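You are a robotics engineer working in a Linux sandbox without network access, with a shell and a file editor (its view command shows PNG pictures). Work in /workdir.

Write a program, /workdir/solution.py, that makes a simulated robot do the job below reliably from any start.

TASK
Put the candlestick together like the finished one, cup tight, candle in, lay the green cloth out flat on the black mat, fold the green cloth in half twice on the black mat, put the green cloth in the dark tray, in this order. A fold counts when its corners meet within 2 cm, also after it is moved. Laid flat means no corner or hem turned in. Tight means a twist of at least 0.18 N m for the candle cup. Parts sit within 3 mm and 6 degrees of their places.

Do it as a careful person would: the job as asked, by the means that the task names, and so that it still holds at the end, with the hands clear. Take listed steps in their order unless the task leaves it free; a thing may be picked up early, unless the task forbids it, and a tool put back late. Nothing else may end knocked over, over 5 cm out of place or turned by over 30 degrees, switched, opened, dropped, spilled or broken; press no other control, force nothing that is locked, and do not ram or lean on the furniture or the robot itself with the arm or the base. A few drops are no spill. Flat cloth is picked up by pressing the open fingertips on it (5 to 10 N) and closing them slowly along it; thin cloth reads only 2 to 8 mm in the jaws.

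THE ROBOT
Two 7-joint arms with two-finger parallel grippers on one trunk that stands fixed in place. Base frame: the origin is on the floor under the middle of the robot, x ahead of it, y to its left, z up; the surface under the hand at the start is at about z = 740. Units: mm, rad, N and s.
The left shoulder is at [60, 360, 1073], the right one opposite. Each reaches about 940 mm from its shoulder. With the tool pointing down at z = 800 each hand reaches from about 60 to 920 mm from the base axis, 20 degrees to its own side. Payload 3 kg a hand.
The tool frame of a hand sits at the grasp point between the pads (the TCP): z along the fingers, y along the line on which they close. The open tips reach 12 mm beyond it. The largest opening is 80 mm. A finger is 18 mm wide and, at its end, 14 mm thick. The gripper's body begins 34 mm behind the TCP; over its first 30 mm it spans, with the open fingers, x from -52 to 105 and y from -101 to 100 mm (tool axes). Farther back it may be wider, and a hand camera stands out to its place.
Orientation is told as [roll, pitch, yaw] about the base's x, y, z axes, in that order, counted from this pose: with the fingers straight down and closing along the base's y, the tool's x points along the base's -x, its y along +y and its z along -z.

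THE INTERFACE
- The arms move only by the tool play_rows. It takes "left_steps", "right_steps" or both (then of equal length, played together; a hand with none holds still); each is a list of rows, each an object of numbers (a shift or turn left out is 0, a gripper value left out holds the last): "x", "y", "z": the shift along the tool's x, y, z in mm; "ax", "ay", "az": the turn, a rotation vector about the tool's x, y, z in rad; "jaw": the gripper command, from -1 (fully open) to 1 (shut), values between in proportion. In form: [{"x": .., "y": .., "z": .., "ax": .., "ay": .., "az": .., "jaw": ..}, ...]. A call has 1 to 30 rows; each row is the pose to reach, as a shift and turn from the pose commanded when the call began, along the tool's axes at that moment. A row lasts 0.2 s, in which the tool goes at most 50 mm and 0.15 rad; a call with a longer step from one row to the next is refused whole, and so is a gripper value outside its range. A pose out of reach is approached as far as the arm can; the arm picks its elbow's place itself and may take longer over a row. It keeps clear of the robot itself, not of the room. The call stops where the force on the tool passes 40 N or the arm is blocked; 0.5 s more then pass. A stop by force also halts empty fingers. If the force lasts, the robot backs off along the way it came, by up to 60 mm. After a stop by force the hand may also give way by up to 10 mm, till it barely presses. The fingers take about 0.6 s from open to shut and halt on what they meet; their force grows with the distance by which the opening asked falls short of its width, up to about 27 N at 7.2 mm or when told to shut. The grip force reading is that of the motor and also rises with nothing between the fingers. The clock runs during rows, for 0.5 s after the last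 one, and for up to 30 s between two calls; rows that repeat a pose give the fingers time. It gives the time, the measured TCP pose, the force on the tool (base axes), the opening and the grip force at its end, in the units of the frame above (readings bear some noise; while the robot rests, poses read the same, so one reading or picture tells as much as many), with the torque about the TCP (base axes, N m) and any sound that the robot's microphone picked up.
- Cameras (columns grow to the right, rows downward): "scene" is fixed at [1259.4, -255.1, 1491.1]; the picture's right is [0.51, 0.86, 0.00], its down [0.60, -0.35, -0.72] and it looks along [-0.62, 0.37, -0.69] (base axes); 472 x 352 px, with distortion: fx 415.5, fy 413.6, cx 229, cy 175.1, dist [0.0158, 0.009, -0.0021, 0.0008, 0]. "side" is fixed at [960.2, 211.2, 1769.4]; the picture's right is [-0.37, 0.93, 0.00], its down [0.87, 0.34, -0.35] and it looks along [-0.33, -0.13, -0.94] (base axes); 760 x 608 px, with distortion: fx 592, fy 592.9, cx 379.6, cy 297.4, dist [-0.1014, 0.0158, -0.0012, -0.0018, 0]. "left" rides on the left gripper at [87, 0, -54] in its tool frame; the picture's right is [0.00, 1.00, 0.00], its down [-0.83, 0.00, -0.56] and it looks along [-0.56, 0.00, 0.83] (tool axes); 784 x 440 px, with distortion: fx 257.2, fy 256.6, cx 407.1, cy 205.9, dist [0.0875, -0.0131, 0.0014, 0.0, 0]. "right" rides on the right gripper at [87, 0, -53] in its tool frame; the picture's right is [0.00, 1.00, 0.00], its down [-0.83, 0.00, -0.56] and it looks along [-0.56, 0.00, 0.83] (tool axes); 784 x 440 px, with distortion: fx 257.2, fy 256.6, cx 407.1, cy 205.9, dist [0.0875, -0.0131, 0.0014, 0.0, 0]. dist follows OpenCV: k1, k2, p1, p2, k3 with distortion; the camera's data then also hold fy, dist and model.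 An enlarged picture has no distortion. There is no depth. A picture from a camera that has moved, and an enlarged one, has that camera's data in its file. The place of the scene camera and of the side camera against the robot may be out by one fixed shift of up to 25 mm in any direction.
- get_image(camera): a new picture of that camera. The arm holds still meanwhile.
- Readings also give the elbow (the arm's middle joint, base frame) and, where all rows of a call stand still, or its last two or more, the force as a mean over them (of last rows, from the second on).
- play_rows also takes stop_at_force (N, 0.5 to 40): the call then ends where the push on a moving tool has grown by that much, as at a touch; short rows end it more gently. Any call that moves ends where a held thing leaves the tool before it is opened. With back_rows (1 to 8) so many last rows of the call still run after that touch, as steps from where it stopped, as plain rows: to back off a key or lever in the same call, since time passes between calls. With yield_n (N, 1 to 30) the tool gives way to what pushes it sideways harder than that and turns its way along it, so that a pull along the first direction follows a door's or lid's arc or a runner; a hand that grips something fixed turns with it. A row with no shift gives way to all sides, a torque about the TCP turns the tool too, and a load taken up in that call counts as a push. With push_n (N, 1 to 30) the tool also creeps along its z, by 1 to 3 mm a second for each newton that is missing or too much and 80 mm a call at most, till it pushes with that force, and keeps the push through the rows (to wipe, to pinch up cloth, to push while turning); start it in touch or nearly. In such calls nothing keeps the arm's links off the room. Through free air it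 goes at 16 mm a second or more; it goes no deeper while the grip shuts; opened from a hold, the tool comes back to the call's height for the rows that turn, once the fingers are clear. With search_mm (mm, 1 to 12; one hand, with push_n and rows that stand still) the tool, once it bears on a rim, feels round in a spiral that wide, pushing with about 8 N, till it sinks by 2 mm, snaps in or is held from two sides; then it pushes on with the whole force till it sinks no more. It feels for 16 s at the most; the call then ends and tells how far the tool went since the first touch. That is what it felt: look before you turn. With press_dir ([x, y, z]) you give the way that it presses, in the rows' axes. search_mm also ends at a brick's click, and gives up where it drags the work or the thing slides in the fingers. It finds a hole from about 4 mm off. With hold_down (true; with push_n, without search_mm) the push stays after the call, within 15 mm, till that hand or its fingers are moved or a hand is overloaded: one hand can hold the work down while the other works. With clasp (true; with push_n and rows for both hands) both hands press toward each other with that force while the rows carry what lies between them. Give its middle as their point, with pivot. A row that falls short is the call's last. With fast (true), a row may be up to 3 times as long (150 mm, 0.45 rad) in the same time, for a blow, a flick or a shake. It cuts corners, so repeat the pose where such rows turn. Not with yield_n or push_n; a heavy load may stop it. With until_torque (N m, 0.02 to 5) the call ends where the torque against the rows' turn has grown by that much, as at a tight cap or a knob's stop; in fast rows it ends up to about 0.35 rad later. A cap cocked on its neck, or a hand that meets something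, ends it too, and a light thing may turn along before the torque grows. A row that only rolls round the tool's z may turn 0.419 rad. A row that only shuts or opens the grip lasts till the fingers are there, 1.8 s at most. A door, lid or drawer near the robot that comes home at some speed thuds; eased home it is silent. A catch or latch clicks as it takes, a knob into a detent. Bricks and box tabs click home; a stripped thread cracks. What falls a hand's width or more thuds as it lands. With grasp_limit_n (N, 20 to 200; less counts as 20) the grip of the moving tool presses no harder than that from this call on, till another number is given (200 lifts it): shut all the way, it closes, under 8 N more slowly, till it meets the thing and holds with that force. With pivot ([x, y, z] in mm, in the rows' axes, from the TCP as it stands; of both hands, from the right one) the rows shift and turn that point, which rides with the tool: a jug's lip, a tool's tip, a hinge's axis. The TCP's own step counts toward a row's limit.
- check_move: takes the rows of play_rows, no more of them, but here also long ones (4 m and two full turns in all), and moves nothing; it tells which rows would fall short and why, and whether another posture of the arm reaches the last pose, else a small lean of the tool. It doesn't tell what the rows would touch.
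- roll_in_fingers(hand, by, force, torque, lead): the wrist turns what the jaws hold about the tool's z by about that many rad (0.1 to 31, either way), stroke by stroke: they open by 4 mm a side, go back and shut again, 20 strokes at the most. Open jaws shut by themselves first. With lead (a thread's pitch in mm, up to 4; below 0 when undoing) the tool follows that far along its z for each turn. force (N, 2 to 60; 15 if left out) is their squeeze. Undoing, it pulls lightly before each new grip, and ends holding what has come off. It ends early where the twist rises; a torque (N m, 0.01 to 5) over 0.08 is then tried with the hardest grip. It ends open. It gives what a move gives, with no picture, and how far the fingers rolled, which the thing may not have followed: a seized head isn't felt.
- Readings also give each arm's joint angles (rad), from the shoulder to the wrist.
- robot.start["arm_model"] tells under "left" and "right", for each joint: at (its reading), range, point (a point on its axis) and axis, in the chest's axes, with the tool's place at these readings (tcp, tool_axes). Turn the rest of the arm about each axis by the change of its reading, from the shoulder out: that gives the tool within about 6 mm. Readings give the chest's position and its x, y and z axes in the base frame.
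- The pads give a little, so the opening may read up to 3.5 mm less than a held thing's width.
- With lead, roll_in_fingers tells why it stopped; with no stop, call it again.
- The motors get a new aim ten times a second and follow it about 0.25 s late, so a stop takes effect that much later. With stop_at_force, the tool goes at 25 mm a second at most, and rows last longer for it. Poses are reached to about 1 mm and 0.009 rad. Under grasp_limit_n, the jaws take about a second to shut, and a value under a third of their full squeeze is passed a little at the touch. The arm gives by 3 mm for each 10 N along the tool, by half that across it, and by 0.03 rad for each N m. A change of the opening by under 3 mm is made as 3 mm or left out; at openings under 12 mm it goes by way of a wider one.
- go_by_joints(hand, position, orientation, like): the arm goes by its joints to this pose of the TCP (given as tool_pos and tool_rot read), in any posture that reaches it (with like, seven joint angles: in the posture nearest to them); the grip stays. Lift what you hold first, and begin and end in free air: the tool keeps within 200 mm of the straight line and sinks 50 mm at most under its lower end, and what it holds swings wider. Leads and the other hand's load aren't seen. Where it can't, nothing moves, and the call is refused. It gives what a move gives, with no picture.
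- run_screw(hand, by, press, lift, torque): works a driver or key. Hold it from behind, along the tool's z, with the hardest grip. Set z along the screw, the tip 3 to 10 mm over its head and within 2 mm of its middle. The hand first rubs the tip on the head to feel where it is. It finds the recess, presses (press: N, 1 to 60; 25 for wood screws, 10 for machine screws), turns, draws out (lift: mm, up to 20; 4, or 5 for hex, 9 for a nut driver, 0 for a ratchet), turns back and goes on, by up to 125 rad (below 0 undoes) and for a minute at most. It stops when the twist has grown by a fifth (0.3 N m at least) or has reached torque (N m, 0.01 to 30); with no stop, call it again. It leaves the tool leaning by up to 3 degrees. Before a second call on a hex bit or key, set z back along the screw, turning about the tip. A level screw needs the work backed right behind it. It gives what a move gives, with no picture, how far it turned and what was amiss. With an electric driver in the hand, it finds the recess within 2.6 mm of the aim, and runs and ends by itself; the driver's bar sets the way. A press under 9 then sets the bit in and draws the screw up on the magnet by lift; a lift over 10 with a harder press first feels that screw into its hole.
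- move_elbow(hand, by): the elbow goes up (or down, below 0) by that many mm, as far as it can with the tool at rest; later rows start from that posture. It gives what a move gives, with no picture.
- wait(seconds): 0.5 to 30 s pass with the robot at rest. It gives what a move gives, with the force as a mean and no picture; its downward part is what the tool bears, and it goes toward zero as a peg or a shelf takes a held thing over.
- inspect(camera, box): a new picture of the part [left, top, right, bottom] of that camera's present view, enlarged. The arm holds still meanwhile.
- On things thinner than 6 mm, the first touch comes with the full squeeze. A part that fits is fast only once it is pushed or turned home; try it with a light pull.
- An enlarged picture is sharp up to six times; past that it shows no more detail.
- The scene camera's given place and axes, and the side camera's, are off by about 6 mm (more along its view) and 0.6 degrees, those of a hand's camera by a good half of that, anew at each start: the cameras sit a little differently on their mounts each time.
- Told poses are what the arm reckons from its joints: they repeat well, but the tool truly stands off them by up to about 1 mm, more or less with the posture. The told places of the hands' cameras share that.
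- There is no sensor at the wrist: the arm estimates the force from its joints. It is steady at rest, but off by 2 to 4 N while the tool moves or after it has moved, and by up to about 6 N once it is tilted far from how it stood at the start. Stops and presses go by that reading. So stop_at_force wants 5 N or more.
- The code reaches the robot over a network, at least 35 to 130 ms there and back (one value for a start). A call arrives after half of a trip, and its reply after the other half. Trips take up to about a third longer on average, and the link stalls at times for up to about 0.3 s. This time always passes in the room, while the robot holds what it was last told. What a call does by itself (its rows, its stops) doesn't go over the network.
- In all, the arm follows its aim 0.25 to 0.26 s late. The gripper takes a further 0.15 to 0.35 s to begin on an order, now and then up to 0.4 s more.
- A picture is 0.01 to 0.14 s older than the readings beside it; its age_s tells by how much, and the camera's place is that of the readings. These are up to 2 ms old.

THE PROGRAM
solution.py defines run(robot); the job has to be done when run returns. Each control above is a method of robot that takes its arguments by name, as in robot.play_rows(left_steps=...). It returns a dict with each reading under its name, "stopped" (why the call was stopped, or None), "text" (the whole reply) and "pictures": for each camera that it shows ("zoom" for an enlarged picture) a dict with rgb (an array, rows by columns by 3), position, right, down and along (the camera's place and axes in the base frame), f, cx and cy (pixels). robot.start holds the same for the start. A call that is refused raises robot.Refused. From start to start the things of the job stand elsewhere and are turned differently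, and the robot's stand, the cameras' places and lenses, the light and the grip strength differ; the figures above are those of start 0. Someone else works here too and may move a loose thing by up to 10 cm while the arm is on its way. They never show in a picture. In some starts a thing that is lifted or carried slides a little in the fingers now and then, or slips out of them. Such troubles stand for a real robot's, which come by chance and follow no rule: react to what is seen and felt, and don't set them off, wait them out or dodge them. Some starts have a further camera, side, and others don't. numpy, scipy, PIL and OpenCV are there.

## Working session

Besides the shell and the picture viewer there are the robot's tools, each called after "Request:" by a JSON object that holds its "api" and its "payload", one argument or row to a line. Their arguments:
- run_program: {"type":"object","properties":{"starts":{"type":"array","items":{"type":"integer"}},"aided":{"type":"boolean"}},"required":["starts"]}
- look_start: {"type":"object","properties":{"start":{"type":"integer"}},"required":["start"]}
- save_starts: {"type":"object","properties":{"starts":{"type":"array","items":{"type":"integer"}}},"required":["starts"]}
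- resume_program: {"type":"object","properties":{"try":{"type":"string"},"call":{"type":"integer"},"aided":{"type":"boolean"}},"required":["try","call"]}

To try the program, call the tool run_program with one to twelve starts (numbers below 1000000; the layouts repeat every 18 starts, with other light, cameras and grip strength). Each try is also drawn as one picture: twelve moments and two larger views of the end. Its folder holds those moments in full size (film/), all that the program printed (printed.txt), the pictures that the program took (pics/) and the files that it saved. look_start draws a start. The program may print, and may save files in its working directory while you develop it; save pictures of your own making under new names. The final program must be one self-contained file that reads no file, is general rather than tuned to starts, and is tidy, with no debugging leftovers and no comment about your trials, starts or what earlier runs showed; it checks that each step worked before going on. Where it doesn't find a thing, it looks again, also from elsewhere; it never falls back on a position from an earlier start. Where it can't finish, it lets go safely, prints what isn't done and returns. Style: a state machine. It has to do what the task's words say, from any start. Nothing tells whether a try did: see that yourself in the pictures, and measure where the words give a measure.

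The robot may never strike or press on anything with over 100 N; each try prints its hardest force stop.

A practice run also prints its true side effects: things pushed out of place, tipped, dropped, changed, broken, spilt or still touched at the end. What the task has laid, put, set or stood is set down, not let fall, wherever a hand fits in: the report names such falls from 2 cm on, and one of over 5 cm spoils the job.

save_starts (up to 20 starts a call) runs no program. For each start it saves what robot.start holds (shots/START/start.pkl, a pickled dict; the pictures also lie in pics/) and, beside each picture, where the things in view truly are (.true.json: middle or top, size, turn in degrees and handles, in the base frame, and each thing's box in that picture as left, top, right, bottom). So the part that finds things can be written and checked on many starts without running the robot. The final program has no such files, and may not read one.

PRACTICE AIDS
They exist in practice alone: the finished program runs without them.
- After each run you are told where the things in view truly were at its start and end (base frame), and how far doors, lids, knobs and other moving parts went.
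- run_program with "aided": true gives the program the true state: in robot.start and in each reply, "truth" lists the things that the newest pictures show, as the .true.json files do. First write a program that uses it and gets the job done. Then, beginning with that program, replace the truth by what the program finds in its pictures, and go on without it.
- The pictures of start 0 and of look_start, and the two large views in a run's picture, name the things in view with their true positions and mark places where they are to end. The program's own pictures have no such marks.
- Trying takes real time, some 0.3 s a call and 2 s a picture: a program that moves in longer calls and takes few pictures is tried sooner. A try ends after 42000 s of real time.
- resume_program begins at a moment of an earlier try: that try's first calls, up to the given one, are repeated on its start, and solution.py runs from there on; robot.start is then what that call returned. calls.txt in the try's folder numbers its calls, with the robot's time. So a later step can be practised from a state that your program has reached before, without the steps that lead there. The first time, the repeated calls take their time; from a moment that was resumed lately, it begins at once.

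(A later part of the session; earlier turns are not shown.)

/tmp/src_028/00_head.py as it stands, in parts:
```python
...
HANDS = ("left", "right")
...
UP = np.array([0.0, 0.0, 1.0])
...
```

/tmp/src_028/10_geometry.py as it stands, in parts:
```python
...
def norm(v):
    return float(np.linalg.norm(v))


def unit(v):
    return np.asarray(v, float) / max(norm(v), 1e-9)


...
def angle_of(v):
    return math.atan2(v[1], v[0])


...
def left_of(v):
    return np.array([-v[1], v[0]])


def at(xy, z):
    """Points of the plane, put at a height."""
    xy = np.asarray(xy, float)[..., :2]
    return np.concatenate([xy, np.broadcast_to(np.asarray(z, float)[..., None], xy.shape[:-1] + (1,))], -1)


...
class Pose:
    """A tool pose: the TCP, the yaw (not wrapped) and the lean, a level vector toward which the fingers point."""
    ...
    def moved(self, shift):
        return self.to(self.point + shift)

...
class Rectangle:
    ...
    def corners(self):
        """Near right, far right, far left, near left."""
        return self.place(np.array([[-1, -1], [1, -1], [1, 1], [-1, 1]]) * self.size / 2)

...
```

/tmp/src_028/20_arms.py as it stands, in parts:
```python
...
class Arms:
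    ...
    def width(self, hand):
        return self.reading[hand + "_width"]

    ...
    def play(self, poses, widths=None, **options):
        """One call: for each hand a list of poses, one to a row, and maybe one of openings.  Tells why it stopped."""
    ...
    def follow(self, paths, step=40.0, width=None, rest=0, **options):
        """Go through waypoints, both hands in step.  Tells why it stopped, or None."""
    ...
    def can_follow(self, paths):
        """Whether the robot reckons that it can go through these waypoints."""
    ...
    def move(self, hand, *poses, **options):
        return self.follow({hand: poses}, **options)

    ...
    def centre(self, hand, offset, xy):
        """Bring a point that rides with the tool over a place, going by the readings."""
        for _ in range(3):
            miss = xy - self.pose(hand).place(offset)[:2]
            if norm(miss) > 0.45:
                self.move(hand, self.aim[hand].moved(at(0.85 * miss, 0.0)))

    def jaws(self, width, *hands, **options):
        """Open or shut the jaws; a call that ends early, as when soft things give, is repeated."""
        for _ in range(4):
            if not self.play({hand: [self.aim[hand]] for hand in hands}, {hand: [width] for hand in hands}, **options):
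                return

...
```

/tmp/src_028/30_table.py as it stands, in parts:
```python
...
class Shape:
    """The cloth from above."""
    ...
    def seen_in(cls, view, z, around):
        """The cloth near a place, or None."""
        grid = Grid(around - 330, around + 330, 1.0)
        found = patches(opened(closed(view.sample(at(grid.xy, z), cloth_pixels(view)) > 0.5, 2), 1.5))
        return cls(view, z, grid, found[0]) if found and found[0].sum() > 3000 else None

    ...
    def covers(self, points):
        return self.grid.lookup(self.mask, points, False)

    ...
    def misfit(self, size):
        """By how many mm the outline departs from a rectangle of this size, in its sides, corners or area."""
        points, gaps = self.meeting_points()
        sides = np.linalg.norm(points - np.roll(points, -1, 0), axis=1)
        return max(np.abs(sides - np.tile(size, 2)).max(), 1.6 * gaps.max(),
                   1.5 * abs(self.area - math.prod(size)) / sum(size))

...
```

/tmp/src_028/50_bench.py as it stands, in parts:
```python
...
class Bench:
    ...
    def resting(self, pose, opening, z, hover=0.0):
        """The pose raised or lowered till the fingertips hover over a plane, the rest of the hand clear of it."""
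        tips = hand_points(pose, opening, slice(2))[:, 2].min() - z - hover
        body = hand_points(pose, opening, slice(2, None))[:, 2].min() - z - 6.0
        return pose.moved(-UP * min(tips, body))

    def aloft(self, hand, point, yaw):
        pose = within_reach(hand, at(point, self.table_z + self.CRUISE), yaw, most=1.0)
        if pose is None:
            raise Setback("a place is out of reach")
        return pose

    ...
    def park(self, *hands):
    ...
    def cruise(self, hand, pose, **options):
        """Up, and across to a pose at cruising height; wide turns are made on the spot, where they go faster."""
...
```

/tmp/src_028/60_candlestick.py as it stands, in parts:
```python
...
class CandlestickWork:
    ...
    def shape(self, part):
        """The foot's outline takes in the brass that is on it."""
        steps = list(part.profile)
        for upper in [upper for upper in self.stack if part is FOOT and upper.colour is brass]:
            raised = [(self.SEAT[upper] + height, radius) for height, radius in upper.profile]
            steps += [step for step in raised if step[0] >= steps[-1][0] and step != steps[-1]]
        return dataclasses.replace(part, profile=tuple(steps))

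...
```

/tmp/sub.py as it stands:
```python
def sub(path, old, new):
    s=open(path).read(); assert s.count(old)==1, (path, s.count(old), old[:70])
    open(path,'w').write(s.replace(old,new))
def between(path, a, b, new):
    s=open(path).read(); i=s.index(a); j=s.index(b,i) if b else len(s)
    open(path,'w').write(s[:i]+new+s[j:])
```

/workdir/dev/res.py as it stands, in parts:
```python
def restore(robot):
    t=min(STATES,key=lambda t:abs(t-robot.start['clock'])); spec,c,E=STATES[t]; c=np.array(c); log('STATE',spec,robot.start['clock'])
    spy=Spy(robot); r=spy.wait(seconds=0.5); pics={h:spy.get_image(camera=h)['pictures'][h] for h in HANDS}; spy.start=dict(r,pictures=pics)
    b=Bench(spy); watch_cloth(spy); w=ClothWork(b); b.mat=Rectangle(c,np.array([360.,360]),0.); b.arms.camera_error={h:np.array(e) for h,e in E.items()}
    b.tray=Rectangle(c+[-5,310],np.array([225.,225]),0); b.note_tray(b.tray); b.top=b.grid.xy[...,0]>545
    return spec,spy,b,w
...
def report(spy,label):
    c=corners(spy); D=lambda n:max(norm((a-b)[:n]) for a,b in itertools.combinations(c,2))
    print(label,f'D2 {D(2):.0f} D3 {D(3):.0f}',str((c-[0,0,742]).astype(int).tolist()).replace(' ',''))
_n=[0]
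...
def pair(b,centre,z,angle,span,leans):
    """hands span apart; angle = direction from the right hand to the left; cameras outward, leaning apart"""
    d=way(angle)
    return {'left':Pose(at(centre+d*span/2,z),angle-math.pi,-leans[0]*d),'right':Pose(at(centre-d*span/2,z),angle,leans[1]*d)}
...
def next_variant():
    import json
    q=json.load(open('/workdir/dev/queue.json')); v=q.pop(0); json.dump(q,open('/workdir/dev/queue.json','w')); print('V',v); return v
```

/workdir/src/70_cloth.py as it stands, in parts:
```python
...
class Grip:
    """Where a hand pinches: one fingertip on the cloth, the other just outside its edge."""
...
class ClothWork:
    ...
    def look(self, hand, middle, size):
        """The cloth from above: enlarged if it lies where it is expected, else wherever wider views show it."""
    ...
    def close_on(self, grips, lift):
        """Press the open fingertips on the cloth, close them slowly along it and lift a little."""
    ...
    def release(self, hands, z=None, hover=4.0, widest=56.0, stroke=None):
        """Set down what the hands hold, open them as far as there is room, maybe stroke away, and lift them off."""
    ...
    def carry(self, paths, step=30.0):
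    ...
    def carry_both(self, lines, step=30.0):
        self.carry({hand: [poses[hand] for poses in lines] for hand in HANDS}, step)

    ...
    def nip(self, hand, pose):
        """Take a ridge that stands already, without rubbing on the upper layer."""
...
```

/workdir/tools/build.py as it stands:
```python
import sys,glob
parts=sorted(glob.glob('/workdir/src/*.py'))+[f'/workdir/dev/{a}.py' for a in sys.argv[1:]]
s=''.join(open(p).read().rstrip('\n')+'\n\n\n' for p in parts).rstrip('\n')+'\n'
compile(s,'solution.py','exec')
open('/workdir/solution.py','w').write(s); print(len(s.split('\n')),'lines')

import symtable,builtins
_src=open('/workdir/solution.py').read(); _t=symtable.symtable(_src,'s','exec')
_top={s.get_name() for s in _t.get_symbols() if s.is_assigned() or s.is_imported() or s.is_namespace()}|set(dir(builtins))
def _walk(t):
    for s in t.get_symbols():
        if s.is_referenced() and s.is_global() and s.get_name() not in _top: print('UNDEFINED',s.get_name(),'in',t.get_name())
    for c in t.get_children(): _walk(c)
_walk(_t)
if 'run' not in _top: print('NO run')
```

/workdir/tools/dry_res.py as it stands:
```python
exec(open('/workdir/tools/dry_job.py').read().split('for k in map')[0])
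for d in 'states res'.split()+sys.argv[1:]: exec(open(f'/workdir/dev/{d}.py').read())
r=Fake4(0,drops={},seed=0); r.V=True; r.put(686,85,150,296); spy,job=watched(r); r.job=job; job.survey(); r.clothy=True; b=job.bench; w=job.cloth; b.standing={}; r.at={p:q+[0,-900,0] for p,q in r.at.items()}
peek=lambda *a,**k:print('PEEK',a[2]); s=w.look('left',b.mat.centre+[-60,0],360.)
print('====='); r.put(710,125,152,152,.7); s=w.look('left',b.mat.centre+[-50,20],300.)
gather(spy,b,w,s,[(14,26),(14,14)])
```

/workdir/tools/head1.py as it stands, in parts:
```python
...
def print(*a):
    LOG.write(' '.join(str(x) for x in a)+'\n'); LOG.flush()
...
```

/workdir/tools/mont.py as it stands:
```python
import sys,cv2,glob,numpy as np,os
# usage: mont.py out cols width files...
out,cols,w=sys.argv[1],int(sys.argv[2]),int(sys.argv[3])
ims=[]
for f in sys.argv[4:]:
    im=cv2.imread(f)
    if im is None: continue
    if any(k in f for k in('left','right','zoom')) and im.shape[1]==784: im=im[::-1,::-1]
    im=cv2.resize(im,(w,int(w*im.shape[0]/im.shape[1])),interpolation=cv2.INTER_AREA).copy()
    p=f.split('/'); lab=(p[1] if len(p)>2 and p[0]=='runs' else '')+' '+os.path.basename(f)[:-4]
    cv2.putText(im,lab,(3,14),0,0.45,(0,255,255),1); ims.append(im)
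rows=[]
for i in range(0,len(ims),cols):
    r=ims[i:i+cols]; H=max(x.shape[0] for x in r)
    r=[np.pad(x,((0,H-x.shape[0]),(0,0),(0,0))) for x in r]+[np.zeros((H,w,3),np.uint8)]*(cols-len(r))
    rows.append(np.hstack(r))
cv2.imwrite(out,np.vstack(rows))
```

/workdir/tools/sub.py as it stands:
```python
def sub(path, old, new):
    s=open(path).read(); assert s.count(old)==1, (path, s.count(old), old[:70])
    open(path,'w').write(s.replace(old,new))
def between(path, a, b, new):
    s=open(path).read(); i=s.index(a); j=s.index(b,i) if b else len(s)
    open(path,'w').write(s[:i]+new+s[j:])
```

View /workdir/view/a.png

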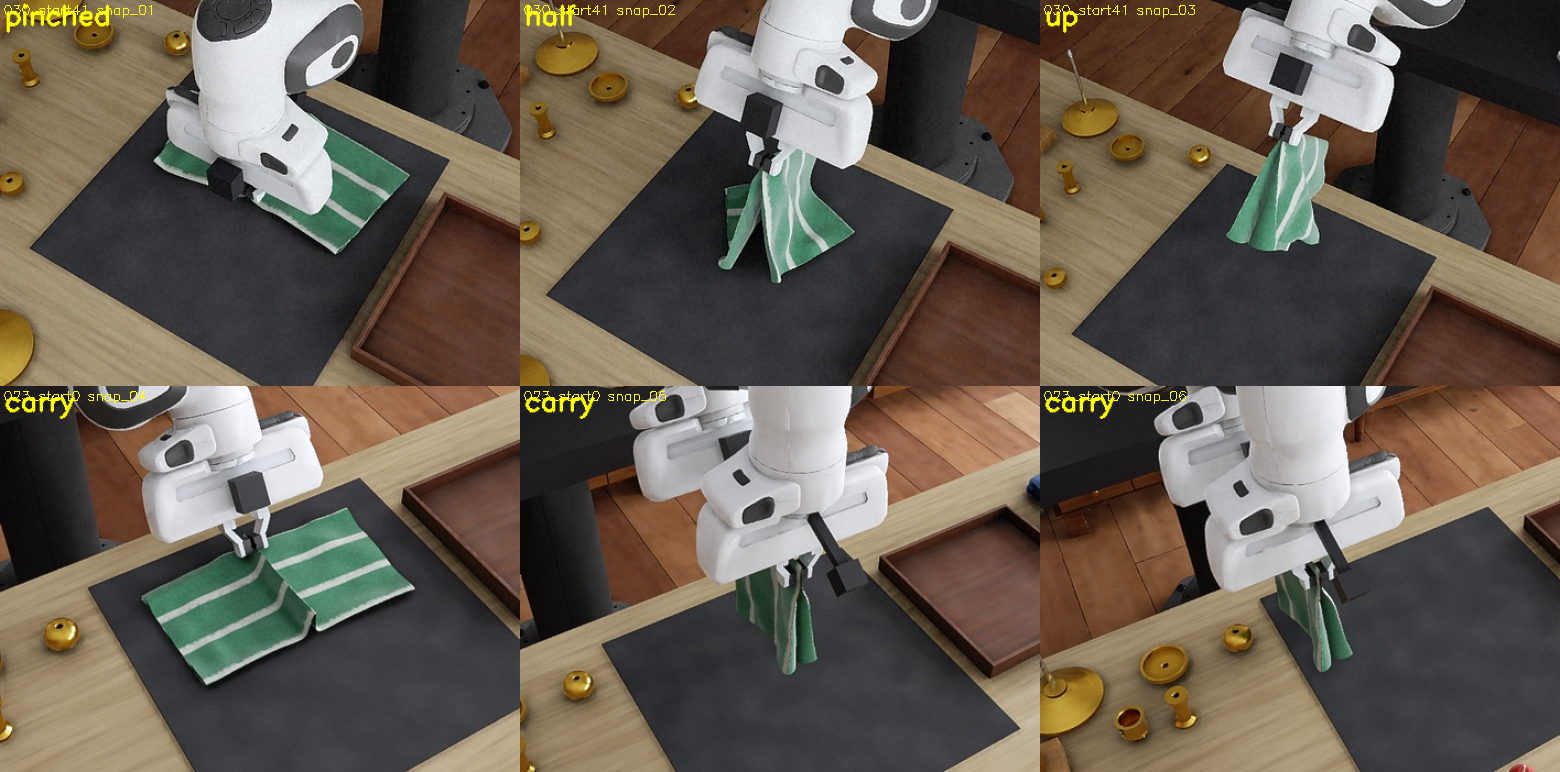

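```bash
cd /workdir; cat > dev/r31.py <<'EOF'
def strip_frame(s):
    c=np.array(s.corners()); middle=c.mean(0); away=unit(c[[1,2]].sum(0)-c[[0,3]].sum(0))
    edge=next(d for d in range(120) if not s.covers(middle+d*away)); return middle+edge*away,away
def hold(b,apex,away,hand,inset,height,lean):
    pose=Pose(at(apex-inset*away,b.mat_z+height),angle_of(away)-math.pi*(hand=='left'),lean*away*(-1 if hand=='left' else 1))
    return pose
def rcam(b,label):
    im=np.ascontiguousarray(b.arms.look('right').rgb[:,:,::-1]); _n[0]+=1; cv2.putText(im,label,(4,22),0,0.8,(0,255,255),2); cv2.imwrite(f'snap_{_n[0]:02d}.png',im)
def arch_fold(spy,b,w,s,heights,inset,grip_h,leans=(.12,.52),look=True):
    a=b.arms; z=b.mat_z; apex,away=strip_frame(s); H=lambda h,i,z_,l=None:hold(b,apex,away,h,i,z_,leans[h=='right'] if l is None else l)
    P=lambda label,size=300.,dz=30:peek(spy,b,label,(a.aim['left'].point+a.aim['right'].point)/2-[0,0,dz],size)
    wait=H('right',215.,45.)
    b.park('left'); b.cruise('right',b.aloft('right',wait.point+[0,-150,0],wait.yaw),width=72.); a.move('right',wait.moved([0,-110,130]),wait)
    g=Grip(b.resting(H('left',10.,0.,0.),0.,z,0.),left_of(away),46.,0.)
    b.cruise('left',b.aloft('left',g.pose.point,g.pose.yaw),width=46.)
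    assert not a.follow({'left':[g.pose.moved(UP*80),g.pose.moved(UP*14)]}) and not a.fell_short
    w.close_on({'left':g},12.)
    for h in heights:
        w.carry({'left':[H('left',10.,h)]},12.)
        if look: rcam(b,f'h{h}')
    P('arch')
    for i in (inset,inset+8,inset+16,inset+24):
        if a.can_follow({'right':[H('right',i,grip_h)]}): break
    print('inset',i)
    assert not a.move('right',H('right',i+45,grip_h),H('right',i,grip_h),step=12.) and not a.fell_short
    if look: rcam(b,'astride')
    sh=np.array([1,.8,.6,.4,.2,0]); a.play({'right':[a.aim['right']]*6},{'right':sh*72}); a.jaws(0.,'right')
    if look: rcam(b,'shut')
    P('shut'); span=norm(a.aim['left'].point-a.aim['right'].point); print('span',round(span))
    mid=(a.aim['left'].point+a.aim['right'].point)[:2]/2; t0=angle_of(away)
    def both(c,h,t): return pair(b,np.array(c,float),z+h,t,span,leans)
    w.carry_both([both(mid,180.,t0)],20.); P('up',330,70)
    out=w.before_table; line=b.mat.centre[1]+50; end=b.mat.centre[0]-10; goal=np.array([out,line])
    w.carry_both([both(mid+(goal-mid)*k/4,185.,t0+(math.pi/2-t0)*k/4) for k in(1,2,3,4)],25.); assert not a.fell_short
    P('out',330,70)
    w.carry_both([both((x,line),h,math.pi/2) for x,h in((out,75),(out+90,55),(end,32))],20.); assert not a.fell_short
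    P('in'); w.release(HANDS,hover=15.,widest=32.)
def run(robot):
    v=next_variant(); spec,spy,b,w=restore(robot); a=b.arms; b.park('right')
    s=Shape.seen_in(a.look('left'),746.,b.mat.centre); report(spy,'strip')
    try:
        arch_fold(spy,b,w,s,*v['fold'])
        s=w.look('left',b.mat.centre+[-70,50],300.); report(spy,f'packet m{s.misfit((152,152)):.0f}')
    except Exception: print(_tb.format_exc()[-300:])
EOF
sed -i '/^print(.=====.)/,$d' tools/dry_res.py; cat >> tools/dry_res.py <<'EOF'
print('====='); rcam=lambda *a:None
arch_fold(spy,b,w,s,[45,70,95],112,30)
EOF
mkdir -p /tmp/w; cd /tmp/w; timeout 200 python /workdir/tools/dry_res.py r31 2>&1 | sed -n '/=====/,$p' | cut -c1-200
```

```text
=====
   l [ 530.  400. 1058.] -3.14 [0. 0.] w 80 low 304 room 30
   r [ 548.  -70. 1058.] 0.03 [-0. -0.] w 72 low 304 room 30
   r [548.  80. 785.] 0.03 [0.5 0. ] w 72 low 28 room 30
   l [ 753.   87. 1058.] -3.11 [0. 0.] w 46 low 304 room 30
   l [753.  87. 766.] -3.11 [0. 0.] w 46 low 12 room 30
   l [753.  87. 757.] -3.11 [0. 0.] w 46 low 3 room 30
   l [753.  87. 757.] -3.11 [0. 0.] w 2 low 3 room 30
   l [753.  87. 757.] -3.11 [0. 0.] w 2 low 3 room 30
   l [753.  87. 769.] -3.11 [0. 0.] w 2 low 15 room 30
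   l [753.  87. 785.] -3.11 [-0.1 -0. ] w 2 low 30 room 30
   l [753.  87. 810.] -3.11 [-0.1 -0. ] w 2 low 55 room 30
   l [753.  87. 835.] -3.11 [-0.1 -0. ] w 2 low 80 room 30
PEEK arch
inset 112
   r [651.  84. 770.] 0.03 [0.5 0. ] w 72 low 13 room 30
   r [651.  84. 770.] 0.03 [0.5 0. ] w 2 low 13 room 30
   r [651.  84. 770.] 0.03 [0.5 0. ] w 2 low 13 room 30
PEEK shut
span 121
   l [762.  87. 920.] -3.11 [-0.1 -0. ] w 2 low 165 room 30
   r [641.  83. 920.] 0.03 [0.5 0. ] w 2 low 163 room 30
PEEK up
   l [501. 200. 925.] -1.57 [-0.  -0.1] w 2 low 170 room 30
   r [501.  79. 925.] 1.57 [-0.   0.5] w 2 low 168 room 30
PEEK out
   l [750. 200. 772.] -1.57 [-0.  -0.1] w 2 low 17 room 30
   r [750.  79. 772.] 1.57 [-0.   0.5] w 2 low 15 room 30
PEEK in
   l [750. 200. 768.] -1.57 [-0.  -0.1] w 2 low 13 room 30
   r [750.  79. 770.] 1.57 [-0.   0.5] w 2 low 13 room 30
   l [750. 200. 768.] -1.57 [-0.  -0.1] w 32 low 13 room 30
   r [750.  79. 770.] 1.57 [-0.   0.5] w 32 low 13 room 30
   l [750. 200. 823.] -1.57 [-0.  -0.1] w 32 low 68 room 30
   r [750.  79. 825.] 1.57 [-0.   0.5] w 32 low 68 room 30
   l [ 750.  200. 1058.] -1.57 [-0.  -0.1] w 32 low 303 room 30
   r [ 750.   79. 1058.] 1.57 [-0.   0.5] w 32 low 301 room 30
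```

```bash
cd /workdir; echo '[{"fold":[[40,60,80],112,42]}]' > dev/queue.json; python tools/build.py lib dbg states res r31
```

```text
2611 lines
```

Request:
{"api": "resume_program", "payload": {
  "try": "029_start41",
  "call": 85,
  "aided": true
}}

```text
start 41: the program ran to its end; ended at 226 s after 41 calls; force stops 0; side effects: none; picture: runs/040_start41/film.png
truly, at the start (base frame, mm): candlestick foot middle [792.0, -161.0, 810.0], turned -88.0 degrees; brass ball middle [597.0, -129.0, 753.0], turned -91.0 degrees; brass stem middle [744.0, -265.0, 765.0], turned -63.0 degrees; brass collar middle [886.0, -165.0, 748.0], turned -97.0 degrees; drip pan middle [641.0, -238.0, 748.0], turned -123.0 degrees; red candle middle [935.0, -218.0, 790.0], turned -104.0 degrees; candle cup middle [819.0, -266.0, 758.0], turned -153.0 degrees; green cloth middle [759.0, 109.0, 764.0], its own corners [[753.0, 122.0, 743.0], [726.0, 14.0, 744.0], [723.0, 123.0, 762.0], [767.0, 234.0, 743.0]], 20% lying open; black mat top [760.0, 90.0, 742.0], turned -90.0 degrees; dark tray top [755.0, 400.0, 745.0], turned -90.0 degrees; mallet rest middle [700.0, -382.0, 768.0], turned -90.0 degrees; gong post middle [850.0, -382.0, 857.0], turned -90.0 degrees; mallet rest middle [700.0, -438.0, 768.0], turned -90.0 degrees; red crest middle [772.0, -410.0, 771.0], turned -90.0 degrees; gong post middle [850.0, -438.0, 857.0], turned -90.0 degrees; drilled parts block middle [775.0, -410.0, 751.0], turned -90.0 degrees
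truly, at the end (base frame, mm): candlestick foot middle [611.0, -345.0, 810.0], turned -88.0 degrees; brass ball middle [597.0, -129.0, 753.0], turned -91.0 degrees; brass stem middle [744.0, -265.0, 765.0], turned -63.0 degrees; brass collar middle [886.0, -165.0, 748.0], turned -97.0 degrees; drip pan middle [641.0, -238.0, 748.0], turned -123.0 degrees; red candle middle [935.0, -218.0, 790.0], turned -104.0 degrees; candle cup middle [819.0, -266.0, 758.0], turned -153.0 degrees; green cloth middle [706.0, 127.0, 748.0], its own corners [[634.0, 60.0, 743.0], [652.0, 69.0, 743.0], [639.0, 48.0, 744.0], [632.0, 59.0, 744.0]], 25% lying open; black mat top [760.0, 90.0, 742.0], turned -90.0 degrees; dark tray top [755.0, 400.0, 745.0], turned -90.0 degrees; mallet rest middle [700.0, -382.0, 768.0], turned -90.0 degrees; mallet rest middle [700.0, -438.0, 768.0], turned -90.0 degrees; red crest middle [772.0, -410.0, 771.0], turned -90.0 degrees; gong post middle [850.0, -382.0, 857.0], turned -90.0 degrees; gong post middle [850.0, -438.0, 857.0], turned -90.0 degrees; drilled parts block middle [775.0, -410.0, 751.0], turned -90.0 degrees
V {'fold': [[40, 60, 80], 112, 42]}
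strip D2 300 D3 300 [[616,-61,1],[618,-58,3],[614,239,2],[617,236,1]]
arch w4.8,71.5 D2 249 D3 249 [[650,-35,1],[651,-32,3],[643,214,2],[646,212,1]]
inset 112
shut w4.8,3.5 D2 225 D3 225 [[643,-20,1],[641,-9,2],[639,205,3],[642,204,1]]
span 108
up w4.8,3.5 D2 41 D3 44 [[639,78,40],[642,80,55],[622,110,56],[658,91,40]]
out w3.0,3.5 D2 31 D3 34 [[511,76,47],[508,79,61],[480,71,60],[495,96,46]]
in w3.0,3.5 D2 25 D3 25 [[636,60,1],[654,69,1],[643,47,1],[635,58,2]]
packet m8 D2 25 D3 25 [[634,60,1],[652,69,1],[639,48,2],[632,59,2]]
```

```bash
cd /workdir; ls runs/040_start41 | tr '\n' ' '; python tools/mont.py view/a.png 3 640 runs/040_start41/snap_*.png runs/040_start41/top_01.png
```

```text
calls.txt film film.png log.txt pics printed.txt snap_01.png snap_02.png snap_03.png snap_04.png snap_05.png snap_06.png snap_07.png snap_08.png snap_09.png snap_10.png solution.py top_01.png 
```

View /workdir/view/a.png

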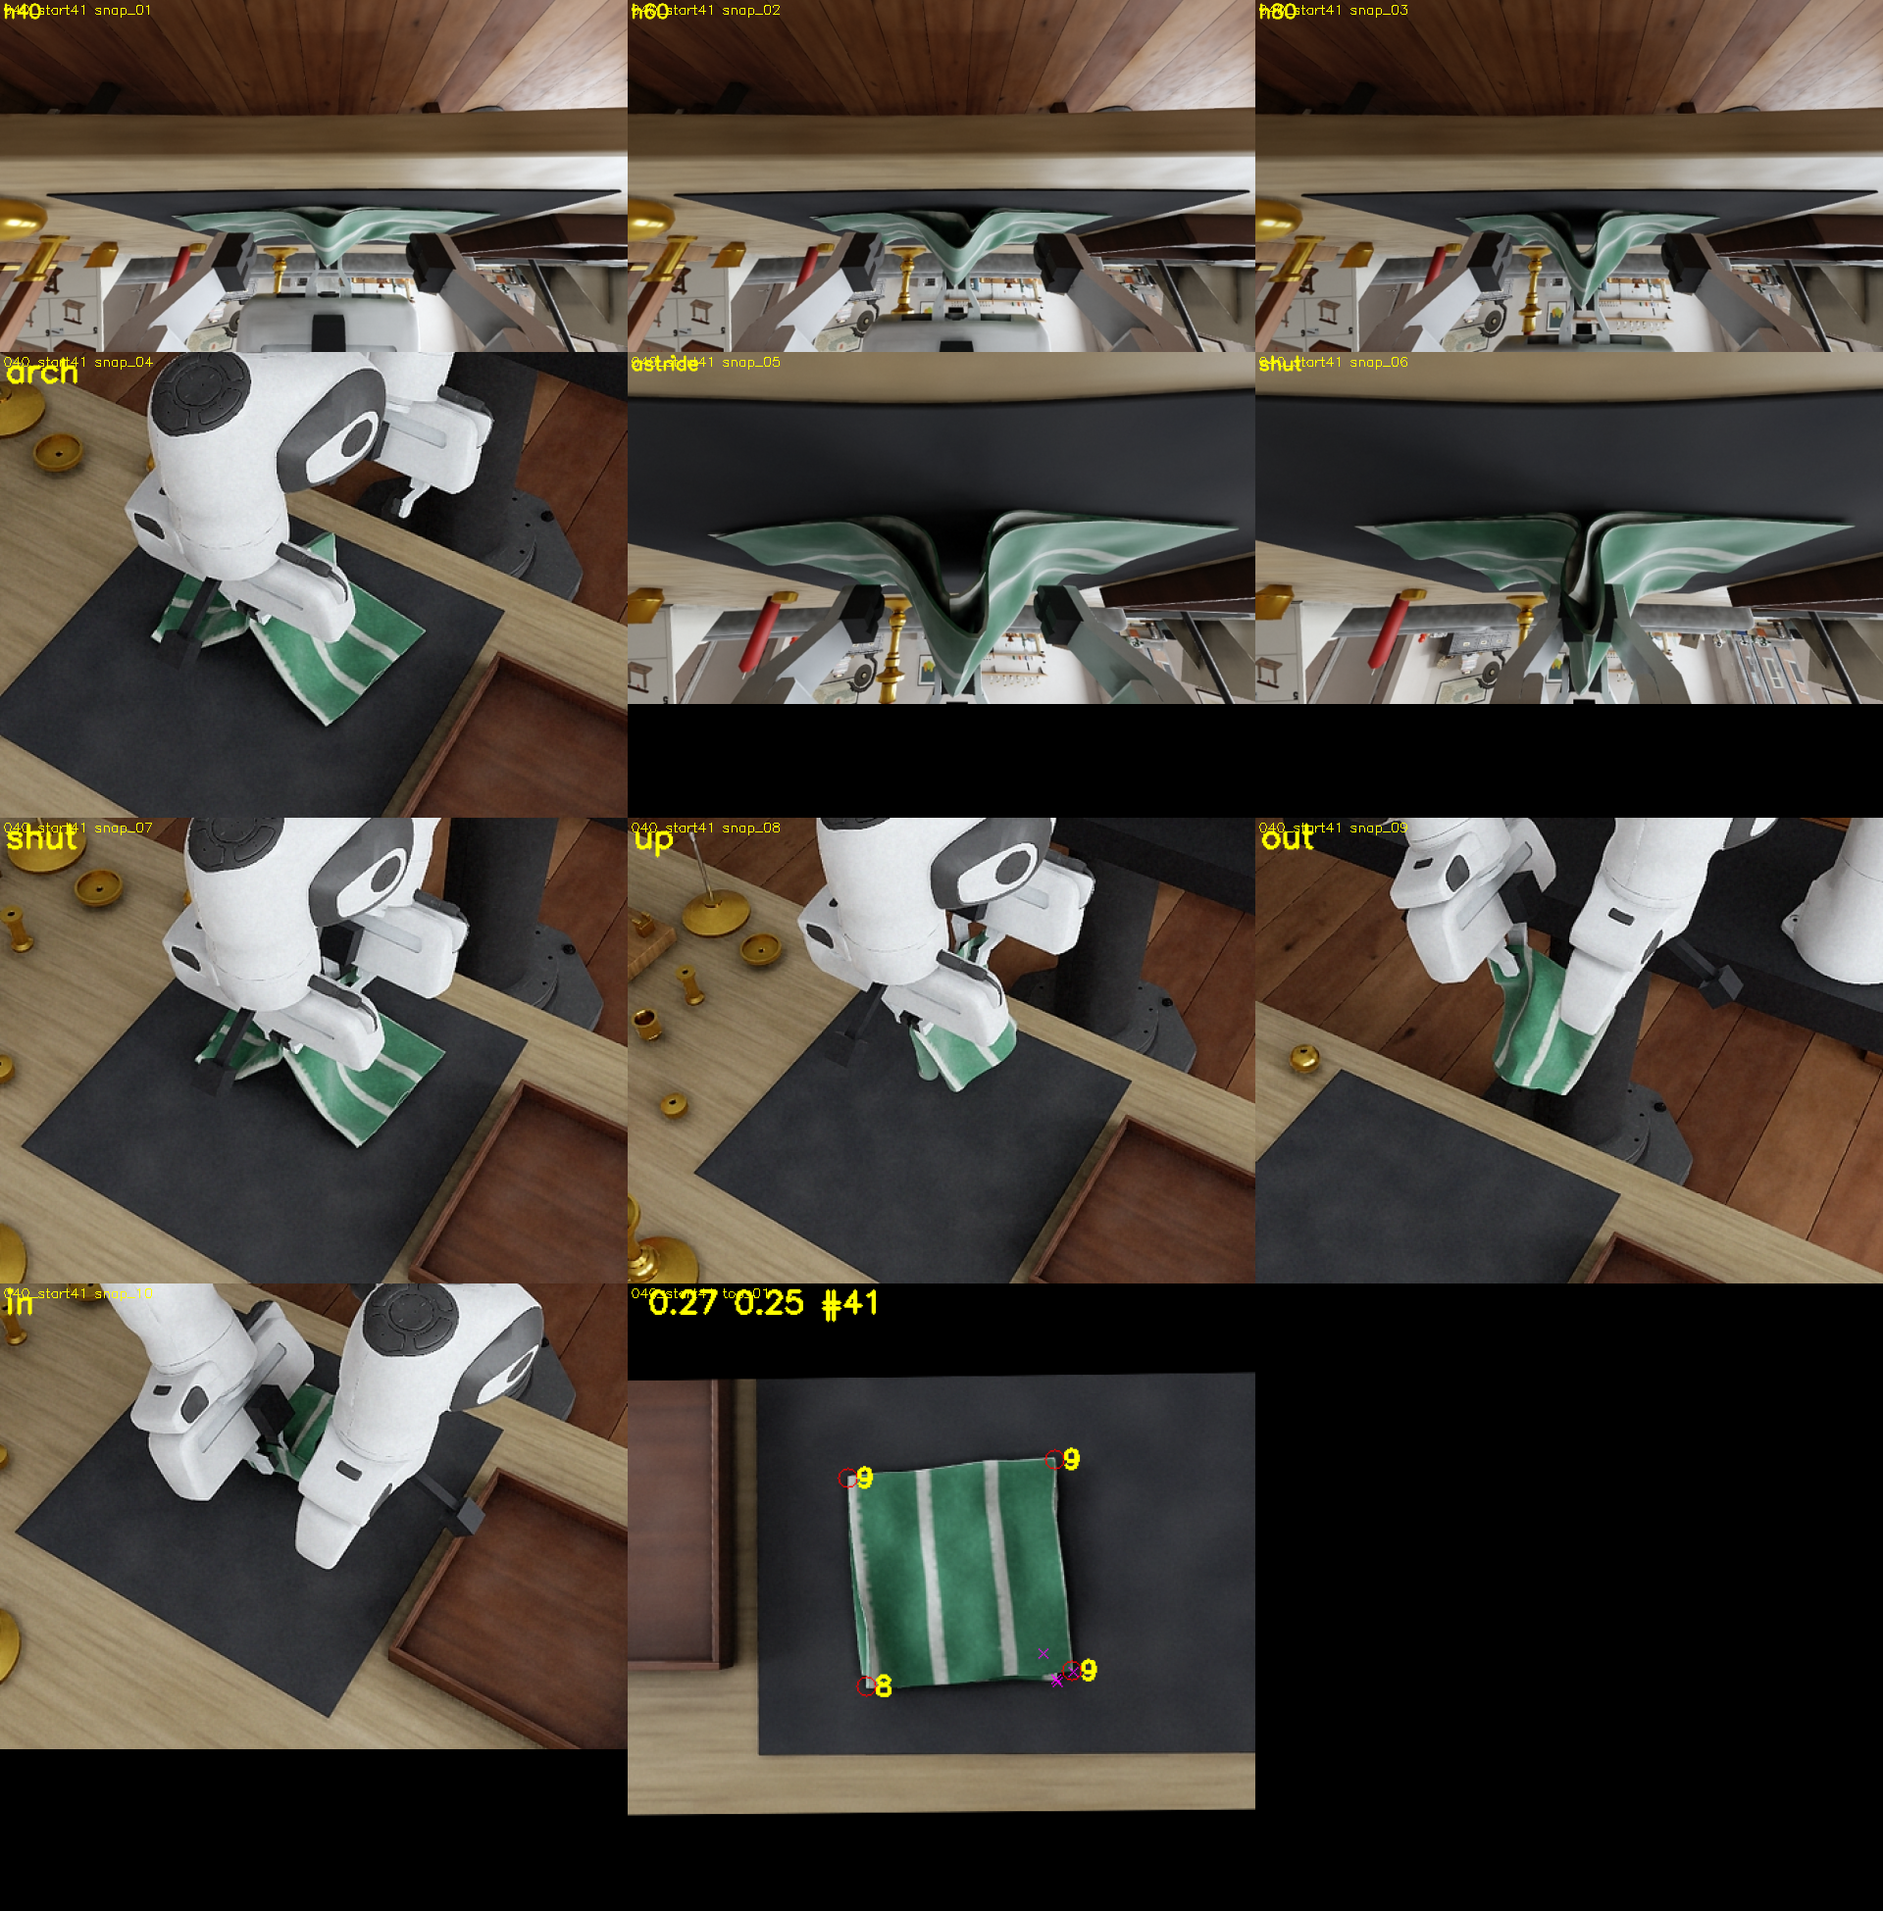

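```bash
cd /workdir; python - <<'EOF'
import cv2, numpy as np
ims=[cv2.imread(f'runs/040_start41/snap_0{k}.png')[::-1,::-1] for k in (1,2,3,5,6)]
cr=[cv2.resize(im[40:230,170:590],None,fx=2,fy=2,interpolation=cv2.INTER_CUBIC) for im in ims[:3]]+[cv2.resize(im[10:260,100:660],(840,380),interpolation=cv2.INTER_CUBIC) for im in ims[3:]]
o=cv2.imread('runs/040_start41/snap_09.png'); h,w=o.shape[:2]; cr.append(cv2.resize(o[h//8:h*5//8+40,w//6:w*5//6],(840,380)))
cv2.imwrite('view/a.png',np.vstack([np.hstack(cr[i:i+2]) for i in (0,2,4)]))
EOF
```

```text
(no output)
```

View /workdir/view/a.png

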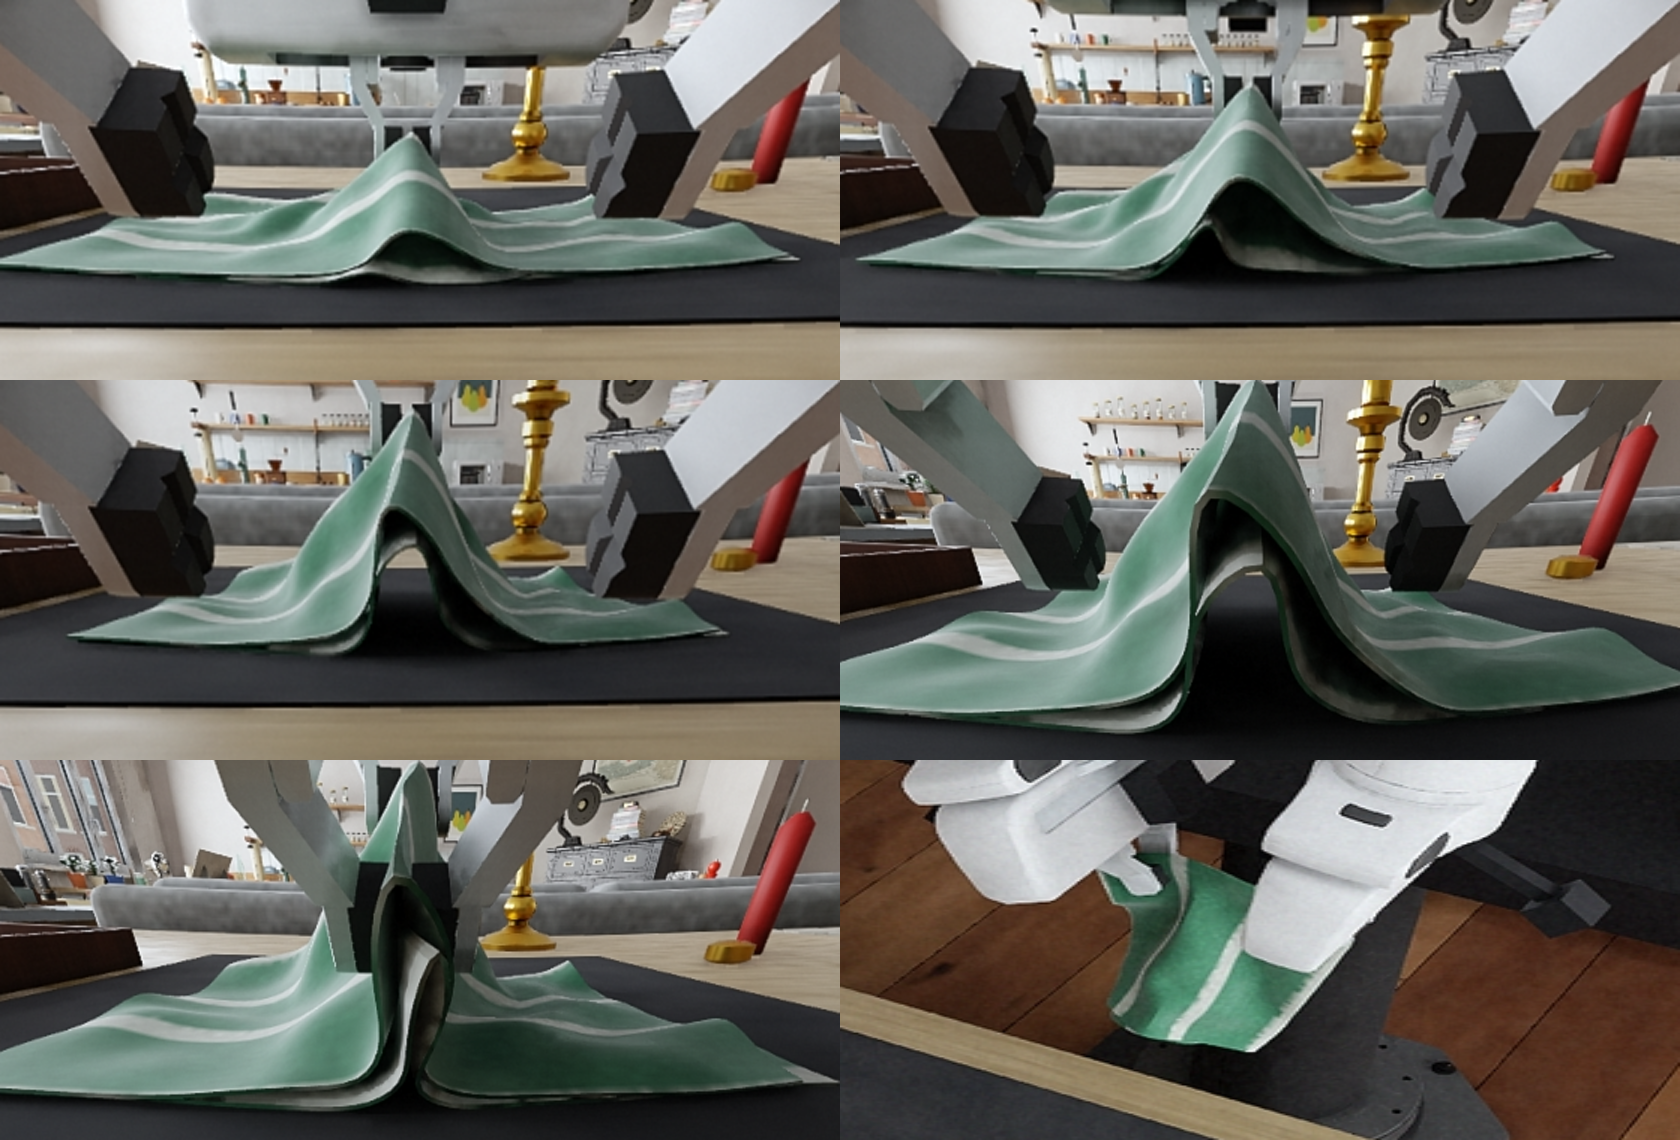

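```bash
cd /workdir; python - <<'EOF'
exec(open('/workdir/tools/sub.py').read())
between('dev/r31.py','def arch_fold','def run(','''def arch_fold(spy,b,w,s,insets,height,inset,opening,hover,leans=(.1,.52),look=True):
    a=b.arms; z=b.mat_z; apex,away=strip_frame(s); H=lambda h,i,z_,l=None:hold(b,apex,away,h,i,z_,leans[h=='right'] if l is None else l)
    P=lambda label,size=300.,dz=30:peek(spy,b,label,(a.aim['left'].point+a.aim['right'].point)/2-[0,0,dz],size)
    wait=H('right',205.,50.)
    b.park('left'); b.cruise('right',b.aloft('right',wait.point+[0,-150,0],wait.yaw),width=opening); a.move('right',wait.moved([0,-110,130]),wait)
    g=Grip(b.resting(H('left',insets[0],0.,0.),0.,z,0.),left_of(away),46.,0.)
    b.cruise('left',b.aloft('left',g.pose.point,g.pose.yaw),width=46.)
    assert not a.follow({'left':[g.pose.moved(UP*80),g.pose.moved(UP*14)]}) and not a.fell_short
    w.close_on({'left':g},12.)
    for d in insets[1:]:
        a.jaws(54.,'left'); w.nip('left',b.resting(H('left',d,0.,0.),0.,z,4.))
    w.carry({'left':[H('left',insets[-1],height)]},12.)
    for i in (inset,inset+8,inset+16,inset+24):
        end=b.resting(H('right',i,0.),0.,z,hover)
        if a.can_follow({'right':[end.moved(UP*35),end]}): break
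    print('inset',i)
    assert not a.move('right',end.moved(UP*35),step=20.) and not a.fell_short
    if look: rcam(b,'over')
    assert not a.move('right',end,step=8.) and not a.fell_short
    if look: rcam(b,'astride')
    sh=np.array([1,.75,.5,.25,0]); a.play({'right':[a.aim['right']]*5},{'right':sh*opening}); a.jaws(0.,'right')
    if look: rcam(b,'shut')
    report(spy,f"shut {a.width('left')} {a.width('right')}"); d=a.aim['left'].point-a.aim['right'].point; span=norm(d)+2; slope=math.asin(d[2]/norm(d)); print('span',round(span),round(slope,2))
    mid=(a.aim['left'].point+a.aim['right'].point)[:2]/2; t0=angle_of(away)
    def both(c,h,t,f): return pair(b,np.array(c,float),z+h,t,span,(leans[0]*(1-f),leans[1]-f*min(slope,.3)))
    w.carry_both([both(mid,80.,t0,0),both(mid,180.,t0,0)],20.)
    out=w.before_table; line=b.mat.centre[1]+50; end=b.mat.centre[0]-10; goal=np.array([out,line])
    w.carry_both([both(mid+(goal-mid)*k/4,185.,t0+(math.pi/2-t0)*k/4,max(0,k-2)/2) for k in(1,2,3,4)],25.); assert not a.fell_short
    P('out',260,70)
    w.carry_both([both((x,line),h,math.pi/2,1) for x,h in((out,75),(out+90,55),(end,32))],20.); assert not a.fell_short
    w.release(HANDS,hover=15.,widest=32.)
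''')
EOF
sed -i 's/^arch_fold.*/arch_fold(spy,b,w,s,[10],55,112,54,4)/' tools/dry_res.py; cd /tmp/w; timeout 200 python /workdir/tools/dry_res.py r31 2>&1 | sed -n '/=====/,$p' | cut -c1-200 | tail -28; cd /workdir; echo '[{"fold":[[10],55,112,54,4]}]' > dev/queue.json; python tools/build.py lib dbg states res r31
```

```text
=====
   l [ 530.  400. 1058.] -3.14 [0. 0.] w 80 low 304 room 30
   r [ 558.  -69. 1058.] 0.03 [-0. -0.] w 54 low 304 room 30
   r [558.  81. 790.] 0.03 [0.5 0. ] w 54 low 33 room 30
   l [ 753.   87. 1058.] -3.11 [0. 0.] w 46 low 304 room 30
   l [753.  87. 766.] -3.11 [0. 0.] w 46 low 12 room 30
   l [753.  87. 757.] -3.11 [0. 0.] w 46 low 3 room 30
   l [753.  87. 757.] -3.11 [0. 0.] w 2 low 3 room 30
   l [753.  87. 757.] -3.11 [0. 0.] w 2 low 3 room 30
   l [753.  87. 769.] -3.11 [0. 0.] w 2 low 15 room 30
   l [753.  87. 795.] -3.11 [-0.1 -0. ] w 2 low 40 room 30
inset 112
   r [651.  84. 795.] 0.03 [0.5 0. ] w 54 low 38 room 30
   r [651.  84. 760.] 0.03 [0.5 0. ] w 54 low 3 room 30
   r [651.  84. 760.] 0.03 [0.5 0. ] w 2 low 3 room 30
   r [651.  84. 760.] 0.03 [0.5 0. ] w 2 low 3 room 30
Traceback (most recent call last):
  File "/workdir/tools/dry_res.py", line 6, in <module>
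    arch_fold(spy,b,w,s,[10],55,112,54,4)
    ~~~~~~~~~^^^^^^^^^^^^^^^^^^^^^^^^^^^^
  File "<string>", line 31, in arch_fold
  File "<string>", line 9, in report
  File "<string>", line 7, in corners
KeyError: 'green cloth'
2613 lines
```

Request:
{"api": "resume_program", "payload": {
  "try": "029_start41",
  "call": 85,
  "aided": true
}}

```text
start 41: the program ran to its end; ended at 227 s after 34 calls; force stops 0; side effects: none; picture: runs/041_start41/film.png
truly, at the start (base frame, mm): candlestick foot middle [792.0, -161.0, 810.0], turned -88.0 degrees; brass ball middle [597.0, -129.0, 753.0], turned -91.0 degrees; brass stem middle [744.0, -265.0, 765.0], turned -63.0 degrees; brass collar middle [886.0, -165.0, 748.0], turned -97.0 degrees; drip pan middle [641.0, -238.0, 748.0], turned -123.0 degrees; red candle middle [935.0, -218.0, 790.0], turned -104.0 degrees; candle cup middle [819.0, -266.0, 758.0], turned -153.0 degrees; green cloth middle [759.0, 109.0, 764.0], its own corners [[753.0, 122.0, 743.0], [726.0, 14.0, 744.0], [723.0, 123.0, 762.0], [767.0, 234.0, 743.0]], 20% lying open; black mat top [760.0, 90.0, 742.0], turned -90.0 degrees; dark tray top [755.0, 400.0, 745.0], turned -90.0 degrees; mallet rest middle [700.0, -382.0, 768.0], turned -90.0 degrees; gong post middle [850.0, -382.0, 857.0], turned -90.0 degrees; mallet rest middle [700.0, -438.0, 768.0], turned -90.0 degrees; red crest middle [772.0, -410.0, 771.0], turned -90.0 degrees; gong post middle [850.0, -438.0, 857.0], turned -90.0 degrees; drilled parts block middle [775.0, -410.0, 751.0], turned -90.0 degrees
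truly, at the end (base frame, mm): candlestick foot middle [611.0, -345.0, 810.0], turned -88.0 degrees; brass ball middle [597.0, -129.0, 753.0], turned -91.0 degrees; brass stem middle [744.0, -265.0, 765.0], turned -63.0 degrees; brass collar middle [886.0, -165.0, 748.0], turned -97.0 degrees; drip pan middle [641.0, -238.0, 748.0], turned -123.0 degrees; red candle middle [935.0, -218.0, 790.0], turned -104.0 degrees; candle cup middle [819.0, -266.0, 758.0], turned -153.0 degrees; green cloth middle [711.0, 116.0, 746.0], its own corners [[648.0, 41.0, 743.0], [665.0, 38.0, 743.0], [646.0, 36.0, 746.0], [645.0, 39.0, 744.0]], 26% lying open; black mat top [760.0, 90.0, 742.0], turned -90.0 degrees; dark tray top [755.0, 400.0, 745.0], turned -90.0 degrees; mallet rest middle [700.0, -382.0, 768.0], turned -90.0 degrees; mallet rest middle [700.0, -438.0, 768.0], turned -90.0 degrees; red crest middle [772.0, -410.0, 771.0], turned -90.0 degrees; gong post middle [850.0, -382.0, 857.0], turned -90.0 degrees; gong post middle [850.0, -438.0, 857.0], turned -90.0 degrees; drilled parts block middle [775.0, -410.0, 751.0], turned -90.0 degrees
V {'fold': [[10], 55, 112, 54, 4]}
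strip D2 300 D3 300 [[616,-61,1],[618,-58,3],[614,239,2],[617,236,1]]
inset 112
shut 4.1 6.2 D2 234 D3 234 [[627,-27,1],[626,-15,2],[624,205,2],[628,207,1]]
span 109 0.33
out w3.9,3.7 D2 17 D3 19 [[506,45,56],[507,45,71],[492,37,62],[504,43,54]]
packet m7 D2 20 D3 20 [[648,41,1],[665,38,1],[646,36,4],[645,39,2]]
```

```bash
cd /workdir; cat > tools/arch.py <<'EOF'
import cv2, numpy as np, sys, glob
out=[]
for run in sys.argv[1:]:
    for f in sorted(glob.glob(f'runs/{run}/snap_*.png'))+sorted(glob.glob(f'runs/{run}/top_*.png')):
        im=cv2.imread(f)
        if im.shape[:2]==(440,784): im=im[::-1,::-1][0:300,160:600]
        elif 'top' in f: im=im[60:440,80:480]
        out.append(cv2.resize(im,(600,420),interpolation=cv2.INTER_CUBIC))
while len(out)%3: out.append(out[0]*0)
cv2.imwrite('view/a.png',np.vstack([np.hstack(out[i:i+3]) for i in range(0,len(out),3)]))
EOF
python tools/arch.py 041_start41
```

```text
(no output)
```

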